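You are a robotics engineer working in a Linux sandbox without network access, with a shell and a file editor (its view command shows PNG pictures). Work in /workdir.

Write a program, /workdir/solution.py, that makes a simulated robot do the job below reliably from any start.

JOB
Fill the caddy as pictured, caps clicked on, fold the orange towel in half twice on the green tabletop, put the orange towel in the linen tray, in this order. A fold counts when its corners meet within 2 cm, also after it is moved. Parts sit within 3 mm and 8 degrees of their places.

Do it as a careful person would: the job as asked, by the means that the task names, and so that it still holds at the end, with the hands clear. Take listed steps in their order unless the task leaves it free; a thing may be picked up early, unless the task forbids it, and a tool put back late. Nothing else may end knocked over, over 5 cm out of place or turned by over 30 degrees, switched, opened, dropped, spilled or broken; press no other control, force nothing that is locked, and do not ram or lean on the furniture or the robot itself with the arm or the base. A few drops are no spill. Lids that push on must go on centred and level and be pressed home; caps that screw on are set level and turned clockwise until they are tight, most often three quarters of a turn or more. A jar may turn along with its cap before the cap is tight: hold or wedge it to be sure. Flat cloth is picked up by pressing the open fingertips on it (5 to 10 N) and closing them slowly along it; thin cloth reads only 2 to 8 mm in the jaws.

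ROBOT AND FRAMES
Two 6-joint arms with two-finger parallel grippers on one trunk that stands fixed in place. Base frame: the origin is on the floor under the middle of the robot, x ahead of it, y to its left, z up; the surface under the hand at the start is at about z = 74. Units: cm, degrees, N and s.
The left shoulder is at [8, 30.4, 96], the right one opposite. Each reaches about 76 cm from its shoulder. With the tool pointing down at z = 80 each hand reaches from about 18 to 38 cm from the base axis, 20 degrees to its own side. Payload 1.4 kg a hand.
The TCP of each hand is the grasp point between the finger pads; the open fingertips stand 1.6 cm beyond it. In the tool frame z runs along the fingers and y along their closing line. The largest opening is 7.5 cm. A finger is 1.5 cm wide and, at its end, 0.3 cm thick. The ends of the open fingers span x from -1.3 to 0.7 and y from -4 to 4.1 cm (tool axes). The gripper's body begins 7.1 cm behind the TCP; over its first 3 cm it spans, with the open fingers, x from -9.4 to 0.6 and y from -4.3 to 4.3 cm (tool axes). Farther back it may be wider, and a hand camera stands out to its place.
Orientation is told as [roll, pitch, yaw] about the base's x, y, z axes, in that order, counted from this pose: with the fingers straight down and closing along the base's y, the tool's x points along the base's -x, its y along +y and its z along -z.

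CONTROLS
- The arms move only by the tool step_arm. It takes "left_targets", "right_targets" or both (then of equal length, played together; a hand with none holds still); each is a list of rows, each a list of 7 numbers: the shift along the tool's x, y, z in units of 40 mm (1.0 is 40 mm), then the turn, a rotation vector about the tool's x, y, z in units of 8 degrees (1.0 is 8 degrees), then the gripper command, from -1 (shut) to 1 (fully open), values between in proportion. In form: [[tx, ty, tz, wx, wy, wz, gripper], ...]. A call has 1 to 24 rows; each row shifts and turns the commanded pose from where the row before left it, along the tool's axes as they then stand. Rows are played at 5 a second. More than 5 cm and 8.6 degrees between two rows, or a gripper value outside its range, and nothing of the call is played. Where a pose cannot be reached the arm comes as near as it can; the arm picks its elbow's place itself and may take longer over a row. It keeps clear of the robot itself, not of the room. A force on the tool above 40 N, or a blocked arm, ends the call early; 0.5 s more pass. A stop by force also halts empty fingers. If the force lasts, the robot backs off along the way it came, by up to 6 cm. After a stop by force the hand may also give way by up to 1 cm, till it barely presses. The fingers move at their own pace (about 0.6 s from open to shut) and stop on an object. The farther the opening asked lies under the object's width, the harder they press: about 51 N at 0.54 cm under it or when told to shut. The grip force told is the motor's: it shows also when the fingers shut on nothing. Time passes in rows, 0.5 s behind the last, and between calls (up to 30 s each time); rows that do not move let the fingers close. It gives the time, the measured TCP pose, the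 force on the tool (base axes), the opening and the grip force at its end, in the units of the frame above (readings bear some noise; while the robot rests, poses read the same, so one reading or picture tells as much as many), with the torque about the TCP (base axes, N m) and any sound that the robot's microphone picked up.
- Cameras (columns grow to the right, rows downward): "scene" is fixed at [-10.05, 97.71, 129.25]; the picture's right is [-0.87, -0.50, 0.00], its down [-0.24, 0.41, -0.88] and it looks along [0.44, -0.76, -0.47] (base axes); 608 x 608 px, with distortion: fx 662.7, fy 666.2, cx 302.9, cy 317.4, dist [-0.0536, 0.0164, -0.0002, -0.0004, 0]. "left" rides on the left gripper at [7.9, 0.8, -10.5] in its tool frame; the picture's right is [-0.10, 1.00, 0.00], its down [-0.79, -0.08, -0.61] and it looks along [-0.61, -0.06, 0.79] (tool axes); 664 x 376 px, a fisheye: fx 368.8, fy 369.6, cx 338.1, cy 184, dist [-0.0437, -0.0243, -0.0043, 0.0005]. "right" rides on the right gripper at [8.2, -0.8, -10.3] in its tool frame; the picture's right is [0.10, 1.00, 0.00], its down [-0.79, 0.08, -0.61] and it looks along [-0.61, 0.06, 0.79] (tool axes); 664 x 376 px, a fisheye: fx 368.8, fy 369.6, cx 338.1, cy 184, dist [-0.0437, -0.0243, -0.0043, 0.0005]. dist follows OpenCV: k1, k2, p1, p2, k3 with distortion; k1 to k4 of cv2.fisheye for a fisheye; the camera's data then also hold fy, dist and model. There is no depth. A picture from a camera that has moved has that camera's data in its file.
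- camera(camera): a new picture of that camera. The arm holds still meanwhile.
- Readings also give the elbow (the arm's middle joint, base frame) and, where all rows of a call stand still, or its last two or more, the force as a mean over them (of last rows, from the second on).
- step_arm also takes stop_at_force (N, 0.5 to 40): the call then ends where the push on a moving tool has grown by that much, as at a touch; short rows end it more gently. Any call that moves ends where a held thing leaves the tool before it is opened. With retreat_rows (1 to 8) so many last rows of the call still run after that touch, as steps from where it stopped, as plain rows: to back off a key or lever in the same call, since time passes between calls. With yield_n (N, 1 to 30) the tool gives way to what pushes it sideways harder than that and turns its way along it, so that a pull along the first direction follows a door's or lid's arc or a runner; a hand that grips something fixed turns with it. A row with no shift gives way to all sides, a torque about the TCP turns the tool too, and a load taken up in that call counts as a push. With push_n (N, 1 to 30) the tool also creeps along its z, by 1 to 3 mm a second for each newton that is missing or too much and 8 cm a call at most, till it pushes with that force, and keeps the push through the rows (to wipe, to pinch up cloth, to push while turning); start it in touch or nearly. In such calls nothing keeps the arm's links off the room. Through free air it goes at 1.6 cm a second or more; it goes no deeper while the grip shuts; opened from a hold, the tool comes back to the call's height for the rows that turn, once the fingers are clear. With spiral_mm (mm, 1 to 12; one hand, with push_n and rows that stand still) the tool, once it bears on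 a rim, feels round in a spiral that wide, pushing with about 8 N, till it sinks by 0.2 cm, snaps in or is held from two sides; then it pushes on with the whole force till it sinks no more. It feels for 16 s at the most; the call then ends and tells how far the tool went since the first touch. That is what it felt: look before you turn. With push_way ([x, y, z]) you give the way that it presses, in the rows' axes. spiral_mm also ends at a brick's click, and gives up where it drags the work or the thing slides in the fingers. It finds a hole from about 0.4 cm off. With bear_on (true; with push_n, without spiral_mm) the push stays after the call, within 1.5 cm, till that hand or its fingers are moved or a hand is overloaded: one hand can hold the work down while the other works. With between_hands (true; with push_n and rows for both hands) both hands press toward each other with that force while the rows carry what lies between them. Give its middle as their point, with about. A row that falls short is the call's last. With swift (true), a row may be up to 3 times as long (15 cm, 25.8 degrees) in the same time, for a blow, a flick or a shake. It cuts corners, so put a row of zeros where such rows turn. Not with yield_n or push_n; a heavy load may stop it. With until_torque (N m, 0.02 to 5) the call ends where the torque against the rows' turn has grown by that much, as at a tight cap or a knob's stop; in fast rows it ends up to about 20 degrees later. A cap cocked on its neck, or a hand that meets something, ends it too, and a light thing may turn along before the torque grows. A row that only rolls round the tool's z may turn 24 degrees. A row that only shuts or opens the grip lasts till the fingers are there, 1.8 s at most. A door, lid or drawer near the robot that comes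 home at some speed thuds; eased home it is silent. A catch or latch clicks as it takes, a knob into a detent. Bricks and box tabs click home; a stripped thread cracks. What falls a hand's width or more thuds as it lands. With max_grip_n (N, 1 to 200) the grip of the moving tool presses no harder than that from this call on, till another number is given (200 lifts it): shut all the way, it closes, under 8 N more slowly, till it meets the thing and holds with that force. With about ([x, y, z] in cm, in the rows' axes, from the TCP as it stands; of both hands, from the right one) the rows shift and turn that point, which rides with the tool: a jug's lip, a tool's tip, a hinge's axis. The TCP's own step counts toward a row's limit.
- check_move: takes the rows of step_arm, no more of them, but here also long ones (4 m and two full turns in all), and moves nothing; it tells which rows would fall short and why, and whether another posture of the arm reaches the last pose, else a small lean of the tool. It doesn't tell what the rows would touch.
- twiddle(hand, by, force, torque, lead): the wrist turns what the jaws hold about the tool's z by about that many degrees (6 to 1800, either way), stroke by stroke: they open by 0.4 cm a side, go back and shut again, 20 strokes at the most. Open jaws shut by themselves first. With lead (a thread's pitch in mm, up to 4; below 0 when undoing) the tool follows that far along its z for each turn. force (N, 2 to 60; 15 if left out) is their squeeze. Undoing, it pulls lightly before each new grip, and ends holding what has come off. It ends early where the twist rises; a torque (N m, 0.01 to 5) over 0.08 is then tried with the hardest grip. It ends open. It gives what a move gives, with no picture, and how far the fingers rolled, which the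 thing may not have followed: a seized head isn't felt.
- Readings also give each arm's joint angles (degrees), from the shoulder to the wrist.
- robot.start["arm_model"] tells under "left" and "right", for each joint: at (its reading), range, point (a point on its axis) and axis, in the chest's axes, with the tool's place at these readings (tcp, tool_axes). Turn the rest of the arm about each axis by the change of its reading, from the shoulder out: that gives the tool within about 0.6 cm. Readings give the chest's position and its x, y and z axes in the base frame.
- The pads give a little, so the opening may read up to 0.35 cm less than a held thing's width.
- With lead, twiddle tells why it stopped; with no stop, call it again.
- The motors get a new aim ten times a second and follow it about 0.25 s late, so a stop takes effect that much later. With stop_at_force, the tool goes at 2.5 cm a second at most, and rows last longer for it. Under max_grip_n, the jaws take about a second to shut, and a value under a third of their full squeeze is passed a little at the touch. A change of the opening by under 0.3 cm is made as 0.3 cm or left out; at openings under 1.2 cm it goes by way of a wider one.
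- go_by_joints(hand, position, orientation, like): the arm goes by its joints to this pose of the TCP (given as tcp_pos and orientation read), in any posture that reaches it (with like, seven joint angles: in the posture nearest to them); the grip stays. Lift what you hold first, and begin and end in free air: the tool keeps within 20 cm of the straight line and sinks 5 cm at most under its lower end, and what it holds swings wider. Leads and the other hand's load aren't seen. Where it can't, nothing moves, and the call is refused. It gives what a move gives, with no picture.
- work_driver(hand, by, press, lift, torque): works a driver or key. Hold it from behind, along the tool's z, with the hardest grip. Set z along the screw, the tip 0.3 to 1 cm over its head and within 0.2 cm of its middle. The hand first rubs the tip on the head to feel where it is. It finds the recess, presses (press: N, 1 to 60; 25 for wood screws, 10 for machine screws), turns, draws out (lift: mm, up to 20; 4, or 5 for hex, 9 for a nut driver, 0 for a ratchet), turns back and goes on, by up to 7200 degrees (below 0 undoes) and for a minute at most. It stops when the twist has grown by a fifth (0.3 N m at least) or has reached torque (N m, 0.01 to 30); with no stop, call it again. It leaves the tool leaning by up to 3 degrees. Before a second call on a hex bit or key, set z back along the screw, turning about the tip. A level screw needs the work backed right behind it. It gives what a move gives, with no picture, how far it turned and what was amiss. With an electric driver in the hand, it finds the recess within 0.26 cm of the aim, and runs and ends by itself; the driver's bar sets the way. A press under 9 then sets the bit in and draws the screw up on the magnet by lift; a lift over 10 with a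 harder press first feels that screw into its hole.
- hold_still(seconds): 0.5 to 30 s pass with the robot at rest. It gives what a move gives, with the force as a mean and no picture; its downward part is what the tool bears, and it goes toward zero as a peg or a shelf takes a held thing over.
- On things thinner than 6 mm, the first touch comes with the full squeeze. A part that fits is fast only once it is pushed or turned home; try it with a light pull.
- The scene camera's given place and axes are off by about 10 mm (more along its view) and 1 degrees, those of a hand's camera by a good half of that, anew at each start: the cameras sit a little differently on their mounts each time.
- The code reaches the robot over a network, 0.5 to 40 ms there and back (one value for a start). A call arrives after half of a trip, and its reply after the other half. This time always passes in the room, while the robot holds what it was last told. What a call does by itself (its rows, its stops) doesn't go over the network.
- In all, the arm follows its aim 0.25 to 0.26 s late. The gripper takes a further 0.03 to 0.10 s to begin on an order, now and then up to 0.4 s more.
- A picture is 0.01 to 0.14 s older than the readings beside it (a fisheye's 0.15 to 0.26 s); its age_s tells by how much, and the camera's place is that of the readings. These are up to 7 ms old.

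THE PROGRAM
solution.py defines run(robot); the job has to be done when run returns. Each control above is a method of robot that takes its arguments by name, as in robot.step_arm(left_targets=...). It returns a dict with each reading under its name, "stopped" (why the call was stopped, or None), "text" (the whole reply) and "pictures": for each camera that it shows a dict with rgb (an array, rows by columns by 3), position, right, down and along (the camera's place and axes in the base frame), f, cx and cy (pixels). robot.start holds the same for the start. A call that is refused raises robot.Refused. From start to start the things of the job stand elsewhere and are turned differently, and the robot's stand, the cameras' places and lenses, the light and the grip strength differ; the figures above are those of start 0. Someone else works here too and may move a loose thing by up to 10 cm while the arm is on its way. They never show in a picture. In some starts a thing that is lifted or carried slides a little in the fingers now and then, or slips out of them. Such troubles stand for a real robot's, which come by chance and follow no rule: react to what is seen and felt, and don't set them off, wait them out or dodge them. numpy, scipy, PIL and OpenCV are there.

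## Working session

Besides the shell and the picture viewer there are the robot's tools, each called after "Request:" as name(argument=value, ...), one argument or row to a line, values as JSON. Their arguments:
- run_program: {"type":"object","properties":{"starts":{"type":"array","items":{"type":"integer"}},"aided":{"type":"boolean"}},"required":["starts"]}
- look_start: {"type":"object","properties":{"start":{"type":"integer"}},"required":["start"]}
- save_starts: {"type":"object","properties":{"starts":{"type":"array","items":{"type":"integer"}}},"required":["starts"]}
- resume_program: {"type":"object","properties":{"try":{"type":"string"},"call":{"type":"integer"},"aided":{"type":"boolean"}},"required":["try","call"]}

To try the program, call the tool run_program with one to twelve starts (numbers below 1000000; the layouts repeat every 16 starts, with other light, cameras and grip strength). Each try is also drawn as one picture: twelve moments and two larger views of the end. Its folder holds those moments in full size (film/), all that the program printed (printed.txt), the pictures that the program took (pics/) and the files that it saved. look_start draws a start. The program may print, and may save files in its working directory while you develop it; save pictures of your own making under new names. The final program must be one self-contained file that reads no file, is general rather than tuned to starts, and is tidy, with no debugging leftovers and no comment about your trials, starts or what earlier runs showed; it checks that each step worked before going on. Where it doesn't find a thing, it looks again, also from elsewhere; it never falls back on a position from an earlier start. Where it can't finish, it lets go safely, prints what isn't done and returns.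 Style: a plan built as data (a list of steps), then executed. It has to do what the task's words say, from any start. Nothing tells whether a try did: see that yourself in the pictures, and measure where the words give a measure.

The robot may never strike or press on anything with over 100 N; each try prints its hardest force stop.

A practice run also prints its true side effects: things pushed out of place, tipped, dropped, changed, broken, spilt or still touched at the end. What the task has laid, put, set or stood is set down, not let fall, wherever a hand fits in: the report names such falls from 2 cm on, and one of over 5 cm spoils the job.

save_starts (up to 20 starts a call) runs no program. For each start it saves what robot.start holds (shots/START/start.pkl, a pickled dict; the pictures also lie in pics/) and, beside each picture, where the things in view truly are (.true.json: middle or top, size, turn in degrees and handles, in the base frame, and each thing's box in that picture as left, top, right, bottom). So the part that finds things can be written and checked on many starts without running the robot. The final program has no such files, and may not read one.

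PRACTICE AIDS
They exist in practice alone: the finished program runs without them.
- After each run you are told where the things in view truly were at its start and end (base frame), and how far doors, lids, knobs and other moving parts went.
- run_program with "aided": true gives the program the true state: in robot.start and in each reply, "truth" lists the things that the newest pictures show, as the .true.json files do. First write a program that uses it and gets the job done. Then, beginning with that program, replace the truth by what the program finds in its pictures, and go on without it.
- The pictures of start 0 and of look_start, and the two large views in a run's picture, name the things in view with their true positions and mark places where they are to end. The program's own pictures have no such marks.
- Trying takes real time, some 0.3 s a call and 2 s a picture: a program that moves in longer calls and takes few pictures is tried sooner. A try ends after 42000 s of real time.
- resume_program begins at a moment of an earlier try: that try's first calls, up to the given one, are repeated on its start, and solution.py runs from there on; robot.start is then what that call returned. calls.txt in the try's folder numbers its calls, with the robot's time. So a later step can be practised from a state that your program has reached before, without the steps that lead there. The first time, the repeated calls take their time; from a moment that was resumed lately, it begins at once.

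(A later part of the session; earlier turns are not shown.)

View /workdir/v/m.png

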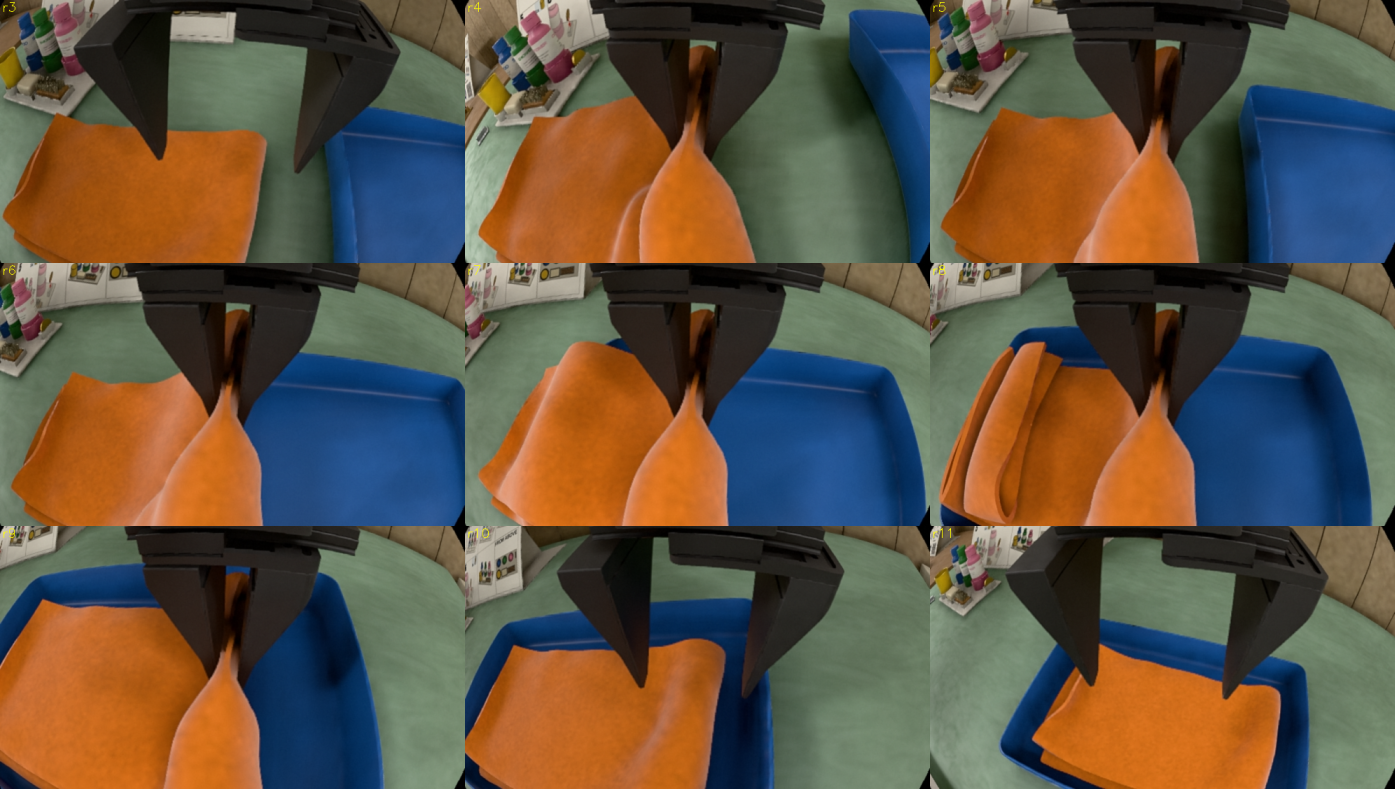

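```bash
cd /workdir && wc -l src/*.py && cat src/80_towel.py
```

```text
   138 src/10_geometry.py
   350 src/20_arm.py
   310 src/30_vision.py
   104 src/35_things.py
   270 src/40_scene.py
   155 src/50_reach.py
   354 src/60_parts.py
   138 src/70_cloth.py
   137 src/75_hands.py
    50 src/78_bench.py
   452 src/80_towel.py
    61 src/90_plan.py
  2519 total
# ---------------------------------------------------------------- folding the towel

LENGTH, BREADTH = 49.5, 30.0
TRAY_WALL = 10.35

# How far inside the edge a corner and a folded end are pinched, and how far they reach beyond the fingers when let go.
CORNER_DEPTH, CORNER_INSET, CORNER_FLAP = 3.8, 1.5, 3.8
END_DEPTH, END_FLAP = 5.3, 4.8
TIP_DEPTHS = 3.6, 4.5, 6.0

# The hands' ways, as distances and heights: over the two benches, and short of the last place in the tray.
TRAILING = [(0.3, 38), (0, 59), (0, 54), (0.35, 45), (0.65, 31), (1, 9)]
DOWN_AND_BACK = [(17, 26.8), (7, 22.8), (-1, 16.5), (-3, 12.5), (1, 10), (6, 7)]
INTO_TRAY = [(20.3, 21.7), (12.5, 19.7), (7.5, 16), (3.5, 10), (0.8, 5), (0, 2.6)]

OVERVIEW = {"left": [(30, 22, 98, 0, -70), (42, 8, 96, -10, 0), (25, 2, 96, 0, -20), (22, 24, 98, 5, 0)],
            "right": [(32, -8, 96, -5, 50), (38, -2, 93, -12, 30), (28, -30, 100, 5, -20), (32, -45, 95, 10, 0),
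                      (24, -18, 98, 5, 20), (44, -24, 97, -15, 0), (30, -50, 100, 0, -35), (27, -42, 100, 8, 0)]}


class Folder:
    """Spreads the towel with both hands, folds it twice and lays it in the tray."""

    def __init__(self, rig, scene):
        self.rig, self.scene, self.hands = rig, scene, Hands(rig, scene)
        self.arms = self.left, self.right = rig.arms
        self.spreading = self.folding = self.lanes = self.middle = self.spine = self.tray_was = None
        self.span, self.taken = 0.0, {arm: None for arm in self.arms}

    # ---- looking

    def survey(self):
        """Find the tray, the towel and the room to work in."""
        scene, seen = self.scene, []
        for arm in self.arms:
            for count, place in enumerate(OVERVIEW[arm.name]):
                if (count < 6 or not scene.tray.found) and arm.reaches(station(*place)):
                    self.rig.travel(arm, station(*place), 93.0, WIDEST)
                    view = scene.look(arm)
                    seen.append(Silhouette(view))
                    scene.update(view.copy())
            self.hands.stand_by(arm)
        self.middle = Footprint(seen).middle
        self.find_benches()

    def find_benches(self):
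        scene, room = self.scene, self.scene.room(self.scene.things["coin holder"])
        self.spreading, self.folding = (find_bench(self.rig, room, patch) for patch in (SPREADING, FOLDING))
        self.lanes = {arm.name: find_lane(arm, room) for arm in self.arms}
        note("benches", [(T[:2, 3], round(bearing(T[:3, 0])), round(room(apply(T, covered(p))).min(), 1)) for T, p in ((self.spreading, SPREADING), (self.folding, FOLDING))], self.middle, scene.tray.spot)

    def needed(self):
        """Points of the table that the towel will pass over."""
        heap = self.middle + 9 * np.array([heading(way) for way in range(0, 360, 30)])
        lanes = [np.linspace(*lane, 15) for lane in self.lanes.values()]
        return np.vstack([heap, *lanes, apply(self.spreading, covered(SPREADING)), apply(self.folding, covered(FOLDING))])

    def view(self, arm, point, yaw, height=CRUISE):
        self.rig.travel(arm, vantage(self.scene, arm, level(point), height, 0, yaw), min(height, CRUISE), WIDEST)
        return Silhouette(self.scene.look(arm))

    def footprint(self):
        """Look at the towel from several sides."""
        seen = []
        for arm, yaws in ((self.right, (10, 75)), (self.left, (-65,))):
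            self.hands.stand_by(self.hands.other(arm))
            for yaw in yaws:
                seen.append(self.view(arm, self.middle, yaw, 94.0))
                self.middle = Footprint(seen).middle
        return Footprint(seen)

    def corner_near(self, arm, point, within, flaw=0.75, fits=lambda corner: True):
        """The plainest corner that a hand's camera shows near a point, or None."""
        corners = Silhouette(self.scene.look(arm)).corners()
        note("corners", arm.name, point[:2], [(c.point[:2].round(1).tolist(), round(c.angle), round(float(c.flaw), 2), round(bearing(inward(c)))) for c in corners if c.flaw < 1.5 and norm(c.point - level(point)) < within + 4])
< truncated lines 150-254 >
...self.arms:
                self.rig.rise(arm, CRUISE)

    # ---- spreading

    def trail(self, arm):
        """Let the towel hang from one hand, so that it untwists, and draw it out on the table, lowest corner first."""
        (start, end), stages = self.lanes[arm.name], []
        self.hands.stand_by(self.hands.other(arm))
        for share, height in TRAILING:
            tip = start + share * (end - start) + height * UP
            stages.append({arm: hand_at(tip, within_twist(arm, tip, -45 * arm.side))})
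        lifted = {arm: shifted(arm.pose(), 14 * UP + 0.4 * (self.middle - level(tip_of(arm))))}
        self.carry([lifted, *stages[:2]], 3.0, rest=12)
        shot("one hand")
        self.carry(stages[2:], 2.0, rest=1)
        self.middle = (start + end) / 2
        tell("trailed")

    def lay_out(self, hang):
        """Draw the hanging towel down onto the table, so that its free corners trail and lie flat."""
        bench, narrower = self.spreading, max(1.5, self.span - 40)
        self.carry([self.held(bench, -12, hang + 4, 1.5)], rest=6)
        shot("hang")
        self.carry([self.held(bench, -12, hang + 2, 1.5), self.held(bench, 6, hang - 4, 1.5),
                    self.held(bench, 15, hang - 12, 1 + narrower / 3), self.held(bench, 15, 4, narrower)], 2.0, rest=1)
        shot("laid")

    def release(self, arm):
        self.rig.set_jaws([arm], 5.0, rest=3)
        self.hands.steer({arm: [shifted(arm.pose(), 11 * UP)]}, opening=WIDEST)

    def trailing_corner(self, arm, places, within):
        """A plain corner that points back from one of some places on a hand's side of the bench, or None."""
        bench = self.spreading
        for ahead, aside in places:
            expected = apply(bench, (ahead, arm.side * aside, 0))
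            self.rig.travel(arm, vantage(self.scene, arm, expected, CRUISE, 0, -30 * arm.side), 88.0, WIDEST)
            corner = self.corner_near(arm, expected, within, 1.1, lambda c: inward(c) @ bench[:3, 0] > -0.1)
            if corner:
                return corner
        return None

    def take_lowest(self, arm):
        """Take the corner that was lowest when the towel hung from the other hand."""
        start, end = self.lanes[self.hands.other(arm).name]
        seen = [self.view(arm, start + share * (end - start), -yaw * arm.side) for share, yaw in ((0.35, 50), (0.2, 20))]
        self.take_end(arm, Footprint(seen), unit(start - end))

    def change_over(self, arm, beyond=0.0):
        """Let go, and take the corner that trails on the hand's side if it lies far enough from the other hand."""
        self.release(arm)
        corner = self.trailing_corner(arm, [(-2, 18), (6, 16)], 13.0)
        return corner is not None and norm(corner.point - tip_of(self.hands.other(arm))) > beyond and self.take_corner(arm, corner)

    def has_long_edge(self):
        """Whether the hands hold one layer each, taken at the two ends of a long edge that lay flat."""
        left, right = self.taken[self.left], self.taken[self.right]
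        if left is None or right is None or max(arm.width for arm in self.arms) > 0.58:
            return False
        edge = right.point - left.point
        straight = min(left.edges[0] @ unit(edge), -right.edges[1] @ unit(edge)) > 0.9
        return straight and abs(norm(edge) - LENGTH) < 2.5 and abs(self.span + 1.7 - LENGTH) < 2.5

    def take_first(self):
        """Take the lying towel by its left end."""
        footprint = self.footprint()
        left_end, right_end = sorted(footprint.ends(), key=lambda end: -end[1])
        self.hands.stand_by(self.right)
        self.rig.travel(self.left, vantage(self.scene, self.left, left_end, 86.0, 0, -50), 88.0, WIDEST)
        corner = self.corner_near(self.left, left_end, 5.0, 1.2)
        if corner is None or not self.take_corner(self.left, corner):
            self.take_end(self.left, footprint, unit(unit(left_end - right_end) + vec(0, 0.3, 0)))

    def spread(self):
        """Get the two corners of a long edge into the hands.

        The lowest point of a hanging towel is a corner, so taking it in turns leads to a diagonal. When that is
        laid out, the other corners trail, and a hand that changes over to the one on its side gets a long edge.
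        From then on both change over, until they have taken an edge that lay flat.
        """
        self.take_first()
        for _ in range(12):
            fresh = not all(map(self.hands.holds, self.arms))
            if fresh:
                older = next(filter(self.hands.holds, self.arms))
                self.trail(older)
                self.take_lowest(self.hands.other(older))
            self.middle = apply(self.spreading, (8, 0, 0))
            self.stretch()
            if self.has_long_edge():
                return
            diagonal = self.span > LENGTH + 1.5
            self.lay_out(22.0 if diagonal else 25.0)
            if diagonal and fresh:
                self.change_over(older)
            elif diagonal or self.span < LENGTH - 8:
                self.release(older)
            elif self.change_over(older):
                self.change_over(self.hands.other(older), LENGTH - 7)
        raise Trouble("the towel will not spread")

    # ---- the first fold

    def over(self, corners, short, height):
        """The pinches that hold the long edge taut, some way short of two corners on the table."""
        middle, along = sum(corners.values()) / 2, unit(corners[self.left] - corners[self.right])
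        out, pinches = cross(along, UP), {}
        for arm in self.arms:
            point = middle - short * out + arm.side * self.span / 2 * along + height * UP
            pinches[arm] = Pinch(point, out, 6.0, within_twist(arm, point, bearing(-arm.side * along)), 0, 0)
        return pinches

    def carry_to(self, pinches, step):
        self.carry([{arm: Hands.pinching(pinch, 0.0) for arm, pinch in pinches.items()}], step, rest=2)

    def find_corners(self, expected, within):
        corners = {arm: self.corner_near(arm, expected[arm], within, 0.95) for arm in self.arms}
        if None in corners.values() or abs(norm(corners[self.left].point - corners[self.right].point) - LENGTH) > 2.5:
            return None
        return {arm: corner.point for arm, corner in corners.items()}

    def lay_lower_half(self):
        """Lay the lower half of the hanging towel on the table, towards the robot. Returns its two corners."""
        bench = self.folding
        for sink in (0.0, 0.8, -0.8):
            self.carry([self.held(bench, 17, BREADTH)], hinged=True, rest=6)
            shot("hang")
            self.carry([self.held(bench, ahead, height - sink) for ahead, height in DOWN_AND_BACK], 1.5, hinged=True, rest=2)
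            shot("back")
            corners = self.find_corners({arm: apply(bench, (BREADTH / 2, arm.side * LENGTH / 2, 0)) for arm in self.arms}, 6.0)
            if corners:
                return corners
            self.carry([self.held(bench, 6, 20)], hinged=True)
        raise Undone("the towel's corners do not lie flat")

    def fold_lengthwise(self):
        """Bring the held edge onto the other long edge."""
        if not all(map(self.hands.holds, self.arms)):
            raise Undone("the towel is not in the hands")
        self.middle = apply(self.folding, (BREADTH / 4, 0, 0))
        corners = self.lay_lower_half()
        self.carry_to(self.over(corners, CORNER_FLAP + 2, 3.5), 1.0)
        pinches = self.over(self.find_corners(corners, 2.0) or corners, CORNER_FLAP, 1.8)
        self.carry_to(pinches, 0.7)
        [self.scene.look(arm) for arm in self.arms]; tell("there")
        self.hands.let_go(pinches)
        shot("folded")

    # ---- the second fold

    def yaw_at(self, end):
        """The way to the open side of the folded towel, from the frame of an end."""
        return bearing(end[:3, 1] * (end[:3, 1] @ self.folding[:3, 0]))

    def astride(self, end, out, height, yaw=None):
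        """The hand over the middle line of the folded towel, closing along it."""
        return hand_at(apply(end, (out, 0, height)), self.yaw_at(end) if yaw is None else yaw)

    def find_end(self, arm, end, within, layers=2):
        """Where an end of the folded towel is. Its frame lies in its middle, with x pointing out of the cloth."""
        x, y, _ = apply(inverse(end), Silhouette(self.scene.look(arm), layers * CLOTH).border()).T
        side = np.sign(end[:3, 1] @ self.folding[:3, 0])
        across = x[(np.abs(x) < within) & (np.abs(y - 1.5 * side) < 4.5)]
        beside = y[(np.abs(x + 4) < 2.5) & (np.abs(y - side * BREADTH / 4) < within)]
        note("end", arm.name, end[:2, 3], len(across), len(beside), [np.percentile(v, (10, 50, 90)) for v in (across, beside) if len(v)])
        if min(len(across), len(beside)) < 8:
            return None
        return end @ pose((np.median(across), np.median(beside) - side * BREADTH / 4, 0))

    def take_middle_of(self, arm, end, layers):
        """Look at an end of the folded towel and pinch it up. Returns where it was."""
        self.rig.travel(arm, leant_out(arm, self.astride(end, -2.5, 9)), 86.0, WIDEST)
        end = self.find_end(arm, end, 3.5, layers)
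        if end is None:
            raise Trouble("the towel has been moved")
        pinches = (self.hands.plan(arm, apply(end, (-END_DEPTH, 0, 0)), end[:3, 0], opening, [self.yaw_at(end)], 0, layers)
                   for opening in (WIDEST, 7.0, 6.5, 6.1))
        pinch = next(filter(None, pinches), None)
        if pinch is None:
            raise Undone(f"the {arm.name} hand has no room beside the towel")
        self.hands.steer({arm: [shifted(Hands.pinching(pinch, pinch.opening), 3.5 * UP)]}, opening=pinch.opening, rest=1)
        if not self.hands.pinch(arm, pinch):
            raise Trouble("the fingers missed the towel")
        return end

    def fold_across(self):
        """Lay one end of the strip on the other, with the hand that has the shorter way."""
        arm = self.left if self.middle[1] > 0.5 else self.right
        strip = self.find_folded(arm, LENGTH)
        end, goal = (strip @ pose((0, way * LENGTH / 2, 0), turn_z(90 * way)) for way in (arm.side, -arm.side))
        end = self.take_middle_of(arm, end, 2)
        self.carry([{arm: self.astride(end, *stage)} for stage in ((-11, 9), (-21, 14), (-31, 13))], 1.2, rest=2)
        for within, short, height in ((4.0, 11, 8.5), (1.5, END_FLAP, 3.2)):
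            seen = self.find_end(arm, goal, within)
            goal = goal if seen is None else seen
            self.carry([{arm: self.astride(goal, -short, height)}], 1.1, rest=2)
        self.hands.let_go({arm: Pinch(apply(goal, (-END_FLAP, 0, 3.0)), goal[:3, 0], 6.5, self.yaw_at(goal), 0, 0)})
        self.middle, self.spine = apply(goal, (-LENGTH / 4, 0, 0)), arm.side
        shot("across")
        self.rig.rise(arm, 86.0)

    # ---- into the tray

    def find_tray(self):
        arm, tray = self.right, self.scene.tray
        for turn in (0, 40, -40):
            middle = tray.pose()[:3, 3] if tray.found else vec(46, -45, TABLE_Z)
            self.rig.travel(arm, vantage(self.scene, arm, middle, 94.0, -10, facing(arm, middle) + turn), 93.0, WIDEST)
            if self.scene.find(self.scene.look(arm), tray, 14.0):
                return on_table(*tray.spot[:2], wrap(tray.spot[2] + 45, 180) - 45)
        raise Trouble("the tray is not to be found")

    def slide_tray(self, goal):
        """Take the tray by a long wall and slide it to a place. Returns where it then is."""
        arm = self.right
        for _ in range(4):
            tray = self.find_tray()
            note("tray", tray[:2, 3], bearing(tray[:3, 0]), goal[:2, 3], bearing(goal[:3, 0]), TRUTH.get("linen tray", {}).get("centre"))
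            gap = difference(goal, tray)
            if norm(gap[:3]) < 1.5 and abs(gap[5]) < 0.07:
                return tray
            places = [blend(tray, goal, share) for share in np.linspace(0, 1, 1 + steps_between(tray, goal, 1.2))]
            ways = ([hand_at(apply(T, (0, TRAY_WALL, 2.0)), bearing(T[:3, 0]), 0, pitch) for T in places] for pitch in range(0, -41, -5))
            way = next((way for way in ways if arm.reaches(*way, shifted(way[0], 4 * UP))), None)
            if way is None:
                break
            self.rig.travel(arm, way[0], 86.0, 3.5)
            self.rig.set_jaws([arm], 0.0, rest=4, max_grip_n=20)
            note("tray wall", arm.width)
            self.rig.play({arm: arm.along([shifted(T, 0.2 * UP) for T in way])}, rest=2)
            self.scene.forget(self.scene.tray, (*goal[:2, 3], bearing(goal[:3, 0])), 0.5, 3.0)
            self.rig.set_jaws([arm], 2.0, rest=3)
            self.rig.rise(arm, 86.0)
        raise Trouble("the tray does not move")

    def make_room(self):
        """Slide the tray away to the right if it is near the towel's way."""
        tray = self.find_tray()
        if self.tray_was is None and TRAY[0].gap(apply(inverse(tray), self.needed())).min() < 5:
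            self.tray_was = tray
        if self.tray_was is not None:
            room, wall = self.scene.room(self.scene.tray), apply(self.tray_was, lattice((-12, 12), (-TRAY_WALL,) * 2, (0, 0), 3))
            shift = next((far for far in (9, 7, 5) if np.median(room(wall - (0, far, 0))) > 0), 3)
            self.slide_tray(shifted(self.tray_was, (0, -shift, 0)))
            self.view(self.right, apply(self.tray_was, (0, TRAY_WALL, 0)), 0, 96.0)
            self.find_benches()

    def put_back(self):
        if self.tray_was is not None:
            self.slide_tray(self.tray_was)

    def put_in_tray(self):
        """Lift the towel by its spine and draw it down into the tray, corners first, so that its layers close up."""
        arm = self.right
        spine = self.find_folded(arm, LENGTH / 2) @ pose((0, self.spine * LENGTH / 4, 0), turn_z(90 * self.spine))
        tray = self.find_tray()
        spine = self.take_middle_of(arm, spine, 3.4)
        tell("spine")
        self.carry([{arm: self.astride(spine, *stage)} for stage in ((-7, 8), (-12, 16), (-18, 23), (-19, 29))], 1.5, hinged=True)
        yaw = bearing(tray[:3, 0]) - 90
        goal = tray @ pose((self.spine * 7.7, -1.8, 0.4), turn_z(90 * self.spine - 90))
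        self.carry([{arm: self.astride(goal, -INTO_TRAY[0][0], 29, yaw)}], 1.5, hinged=True, rest=6)
        shot("over")
        self.carry([{arm: self.astride(goal, -short, height, yaw)} for short, height in INTO_TRAY], 1.2, hinged=True)
        self.hands.let_go({arm: Pinch(apply(goal, (0, 0, 2.0)), goal[:3, 0], 5.5, yaw, 0, 2)})
        shot("in tray")
        self.middle = tray[:3, 3]
        self.scene.tray.colours |= 1 << ORANGE
        lying = apply(inverse(tray), Footprint([self.view(arm, self.middle, yaw + 40, 94.0)]).points)
        note("lying", lying.min(axis=0), lying.max(axis=0))
        if (np.abs(lying[:, :2]) < (16.5, 11.5)).all(axis=1).mean() < 0.95:
            raise Trouble("the towel hangs over the tray's rim")
```

```bash
cd /workdir && cat src/78_bench.py src/90_plan.py dev/e44.py
```

```text
# ---------------------------------------------------------------- room for the towel

# A patch: the corners of what the cloth covers, and the places that the left hand and the right hand come to.
Patch = namedtuple("Patch", "corners left right")
SPREADING = Patch([(-5, 25), (-5, -25), (17, -22), (19, 22)], [(-11, 24), (15, 22)], [(-11, -24), (15, -22)])
FOLDING = Patch([(0, 25), (0, -25), (17, -25), (17, 25)], [(-3, 23), (17, 23)], [(-3, -23), (17, -23), (8, 3)])


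def covered(patch):
    """Points all over a patch."""
    a, b, c, d = np.pad(patch.corners, ((0, 0), (0, 1)))
    return np.linspace(np.linspace(a, b, 17), np.linspace(d, c, 17), 7).reshape(-1, 3)


def find_bench(rig, room, patch):
    """The place on the table at which a patch has most room, within easy reach of the hands."""
    places, found = lattice((20, 58), (-32, 16), (TABLE_Z, TABLE_Z), 1.0)[:, None], []
    for yaw in range(-30, 41, 5):
        R = turn_z(yaw)
        gaps = room(places + covered(patch) @ R.T)
        cost = np.exp(-gaps / 2).max(axis=1) + np.exp(-gaps / 2).mean(axis=1) + abs(yaw) / 150
        for arm, stances in zip(rig.arms, (patch.left, patch.right)):
            points = places + np.pad(stances, ((0, 0), (0, 1))) @ R.T
            x, y, _ = np.moveaxis(points - arm.kin.points[0], -1, 0)
            out, twist = np.hypot(x, y), arm.side * (np.degrees(np.arctan2(y, x)) - yaw)
            cost += (np.maximum(out - 44, 0) ** 2 / 400 + np.maximum(19 - out, 0) ** 2 / 30
                     + np.maximum(23 - points[..., 0], 0) ** 2 / 20 + np.maximum(twist - 18, 0) ** 2 / 500).sum(axis=1)
        found.append((cost.min(), on_table(*places[cost.argmin(), 0, :2], yaw)))
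    return min(found, key=lambda entry: entry[0])[1]


def find_lane(arm, room):
    """The two ends of the longest clear way along which a hand can draw the towel over the table towards its own side."""
    found, steps = [], np.arange(0, 55, 2.0)
    for ahead, way in itertools.product(range(22, 37, 2), range(30, 101, 4)):
        points = vec(ahead, arm.side * (ahead - 44) / 2, TABLE_Z) + np.outer(steps, heading(arm.side * way))
        out = np.linalg.norm((points - arm.kin.points[0])[:, :2], axis=1)
        for count in range(18, len(steps)):
            lack = np.interp(steps[:count + 1] / steps[count], (0, 0.25, 0.55, 1), (4, 9, 9, 4)) - room(points[:count + 1])
            awkward = max(0, out[count] - 52, 22 - out[:count + 1].min())
            found.append((steps[count] - 4 * max(0, lack.max()) - 0.1 * lack.max() - 3 * awkward, points[[0, count]]))
    return max(found, key=lambda entry: entry[0])[1]


def out_of_the_way(scene, thing, needed):
    """Places for a small thing that keep clear of some points, the nearest first."""
    spots = lattice((29, 50), (14, 62), (TABLE_Z, TABLE_Z), 3.0)
    spots = spots[(cdist(spots, needed).min(axis=1) > 10) & (scene.room(thing)(spots) > 6)]
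    spots = spots[np.argsort(np.linalg.norm(spots - thing.pose()[:3, 3], axis=1))]
    return [on_table(*spot[:2], thing.spot[2]) for spot in spots[:8]]
# ---------------------------------------------------------------- the plan

# A step: its name, how it is done, how the hands are made safe when it fails, how often it may fail,
# the step that it builds on, and the step to go back to when the earlier work has come undone.
Step = namedtuple("Step", "name action recover tries needs restart", defaults=(2, None, None))


def plan(rig):
    scene = Scene(rig)
    filler, folder = Filler(rig, scene), Folder(rig, scene)
    return [
        Step("look over the table", filler.begin, filler.recover),
        *(Step(f"seat the {seat.thing}", functools.partial(filler.fill, seat), filler.recover) for seat in SEATS),
        Step("find the towel", folder.survey, folder.recover),
        Step("slide the tray aside", folder.make_room, folder.recover, 2, "find the towel"),
        Step("stand the coin holder aside", lambda: filler.make_room(folder.needed()), filler.recover, 2, "find the towel"),
        Step("spread the towel", folder.spread, folder.recover, 5, "find the towel"),
        Step("fold the towel once", folder.fold_lengthwise, folder.recover, 5, "spread the towel", "spread the towel"),
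        Step("fold the towel again", folder.fold_across, folder.recover, 5, "fold the towel once", "spread the towel"),
        Step("put the towel in the tray", folder.put_in_tray, folder.recover, 5, "fold the towel again", "spread the towel"),
        Step("put the tray back", folder.put_back, folder.recover),
        Step("put the coin holder back", filler.put_back, filler.recover),
        Step("take the hands away", filler.finish, filler.recover),
    ]


def attempt(name, action):
    """Do something, and return what went wrong, if anything did."""
    try:
        action()
    except Exception as trouble:
        print(f"{name}: {trouble}")
        note(" < ".join(f"{f.name}:{f.lineno}" for f in __import__("traceback").extract_tb(trouble.__traceback__)[::-1]))
        return trouble
    return None


def execute(steps):
    """Work through the steps. Returns the names of those that are not done."""
    names = [step.name for step in steps]
    done, failures, index = {None}, dict.fromkeys(names, 0), 0
    while index < len(steps):
        step, index = steps[index], index + 1
        if step.needs not in done:
            continue
        note("STEP", step.name)
        trouble = attempt(step.name, step.action)
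        if trouble is None:
            done.add(step.name)
            continue
        attempt("let go", step.recover)
        failures[step.name] += 1
        if failures[step.name] < step.tries:
            index = names.index(step.restart if isinstance(trouble, Undone) else step.name)
            done -= set(names[index:])
    return [name for name in names if name not in done]


def run(robot):
    left_over = execute(plan(Rig(robot)))
    print("Not done: " + "; ".join(left_over) if left_over else "All done.")
def body(robot):
    start(robot,['074_start50']);arm=R
    spine = W.find_folded(arm, LENGTH / 2) @ pose((0, -LENGTH / 4, 0), turn_z(-90));y=bearing(spine[:3,0]);rel('start',y)
    tray=W.slide_tray(spine@pose((22,0,0)))
    spine=W.take_middle_of(arm,spine,3.4);rel('spine',y);sc.look(R);yaw=y+90
    for st in ([(-22,7.5)],[(-14,7.5)],[(-6,7.5)],[(0,6)],[(4,4.5),(8,3.0)]):
        W.carry([{arm:W.astride(tray,x,h,yaw)} for x,h in st],1.0,rest=1);rel(str(st),y);sc.look(R)
    H.let_go({arm: Pinch(apply(tray, (8, 0, 2.4)), tray[:3, 0], 5.5, yaw, 0, 2)});rel('let go',y);sc.look(R)
    peek(apply(tray,(0,0,0)),20,90)
```

```bash
cd /workdir && sed -n 72,185p src/80_towel.py
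```

```text
    def corner_near(self, arm, point, within, flaw=0.75, fits=lambda corner: True):
        """The plainest corner that a hand's camera shows near a point, or None."""
        corners = Silhouette(self.scene.look(arm)).corners()
        note("corners", arm.name, point[:2], [(c.point[:2].round(1).tolist(), round(c.angle), round(float(c.flaw), 2), round(bearing(inward(c)))) for c in corners if c.flaw < 1.5 and norm(c.point - level(point)) < within + 4])
        corners = [c for c in corners if c.flaw < flaw and norm(c.point - level(point)) < within and fits(c)]
        return min(corners, key=lambda c: c.flaw + 0.3 * norm(c.point - level(point)) / within, default=None)

    def find_folded(self, arm, length):
        """The frame of the folded towel, with x towards its open side. It has to be a rectangle of some length."""
        self.hands.stand_by(self.hands.other(arm))
        seen = []
        for yaw in (0, -35 * arm.side, 25 * arm.side):
            seen.append(self.view(arm, self.middle - 3 * heading(yaw), yaw, 89 + length / 5))
            middle, along, size, filled = Footprint(seen).rectangle()
            note("rectangle", middle, along, size, filled)
            self.middle = middle
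            if abs(size[0] - length - 0.5) < 3.5 and abs(size[1] - BREADTH / 2 - 1.5) < 3.5 and filled > 0.8:
                return on_table(*middle[:2], wrap(bearing(along) + 90, 180))
        raise Undone("the towel does not lie folded")

    # ---- holding

    def corner_pinch(self, arm, corner, edge):
        """The pinch that takes a corner over its first or second edge."""
        along = corner.edges[edge]
        into = (1 - 2 * edge) * cross(UP, along)
        point = corner.point + CORNER_DEPTH * into + CORNER_INSET * along
        return self.hands.plan(arm, point, -into, CORNER_DEPTH + 1.2, [bearing(along)] if edge == (arm is self.right) else None, 0)

    def take_corner(self, arm, corner):
        """Pinch up a corner after a close look, if possible over the edge that runs towards the other hand."""
        best = int(arm is self.right)
        for edge in (best, 1 - best):
            pinch = self.corner_pinch(arm, corner, edge)
            if pinch is not None:
                self.hands.hover(arm, pinch, 2.5)
                corner = self.corner_near(arm, corner.point, 2.0, 0.9) or corner
                self.taken[arm] = corner if edge == best else None
                if self.hands.pinch(arm, self.corner_pinch(arm, corner, edge) or pinch):
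                    return True
        return False

    def take_tip(self, arm, tip, out):
        """Pinch up as little as will hold of a part of the towel that sticks out some way. Returns whether the hand has it."""
        self.taken[arm] = None
        for depth in TIP_DEPTHS:
            pinch = self.hands.plan(arm, tip - depth * out, out, depth + 1.2, pitch=-5)
            if pinch is None:
                break
            self.hands.hover(arm, pinch, 4.0)
            border = Silhouette(self.scene.look(arm)).border()
            border = border[np.linalg.norm(border - tip, axis=1) < 5]
            if len(border) == 0:
                raise Trouble("the towel has been moved")
            tip = border[border @ out > (border @ out).max() - 0.3].mean(axis=0)
            if self.hands.pinch(arm, self.hands.plan(arm, tip - depth * out, out, depth + 1.2, pitch=-5) or pinch):
                return True
        return False

    def take_end(self, arm, footprint, way):
        """Pinch the towel up where it reaches farthest some way."""
        room = self.scene.room()
        ends = [end for end in footprint.ends_towards(way) if room(end[None])[0] > 1.5]
        if not any(self.take_tip(arm, end, unit(footprint.outward(end) + way)) for end in ends[:8]):
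            raise Trouble(f"the {arm.name} hand gets no hold of the towel")

    def held(self, bench, ahead, height, slack=0.0):
        """Both hands' poses with the towel between them, over a bench."""
        poses = {}
        for arm in self.arms:
            tip = apply(bench, (ahead, arm.side * (self.span - slack) / 2, height))
            yaw = bearing(bench[:3, 0]) - (90 * arm.side if self.taken[arm] else 0)
            poses[arm] = hand_at(tip, within_twist(arm, tip, yaw))
        return poses

    def carry(self, stages, step=2.5, **options):
        self.hands.steer({arm: [stage[arm] for stage in stages] for arm in stages[0]}, step, **options)
        if not all(map(self.hands.holds, stages[0])):
            raise Trouble("the towel has left the fingers")

    def between_hands(self):
        return norm(tip_of(self.left) - tip_of(self.right))

    def stretch(self):
        """Lift the towel and draw the hands apart until it holds them back."""
        self.span = max(self.between_hands(), 24.0)
        self.carry([{arm: shifted(arm.pose(), 10 * UP) for arm in self.arms}, self.held(self.spreading, 2, 34)])
        while self.span - self.between_hands() < 1.2 and self.span < 60:
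            self.span += 2.5
            self.carry([self.held(self.spreading, 2, 34)], rest=1)
        note("span", self.span, self.between_hands())
        self.span = self.between_hands() + 0.5

    def recover(self):
        """Leave the hands empty and high. What they hold is lowered onto the table first."""
        for arm in self.arms:
            if arm.adrift:
                self.rig.rise(arm, arm.pose()[2, 3] + 3)
        holding = [arm for arm in self.arms if self.hands.holds(arm)]
        try:
            if len(holding) == 1:
                self.hands.stand_by(self.hands.other(holding[0]))
            if any(tip_of(arm)[2] > TABLE_Z + 5 for arm in holding):
                self.span, height = min(self.between_hands(), 30.0), tip_of(holding[0])[2] - TABLE_Z
                stages = self.held(self.spreading, -2, max(height, 15)), self.held(self.spreading, 12, 4)
                self.hands.steer({arm: [stage[arm] for stage in stages] for arm in holding})
        finally:
            self.rig.set_jaws(self.arms, 5.0, rest=3)
            for arm in self.arms:
                self.rig.rise(arm, CRUISE)

    # ---- spreading

    def trail(self, arm):
```

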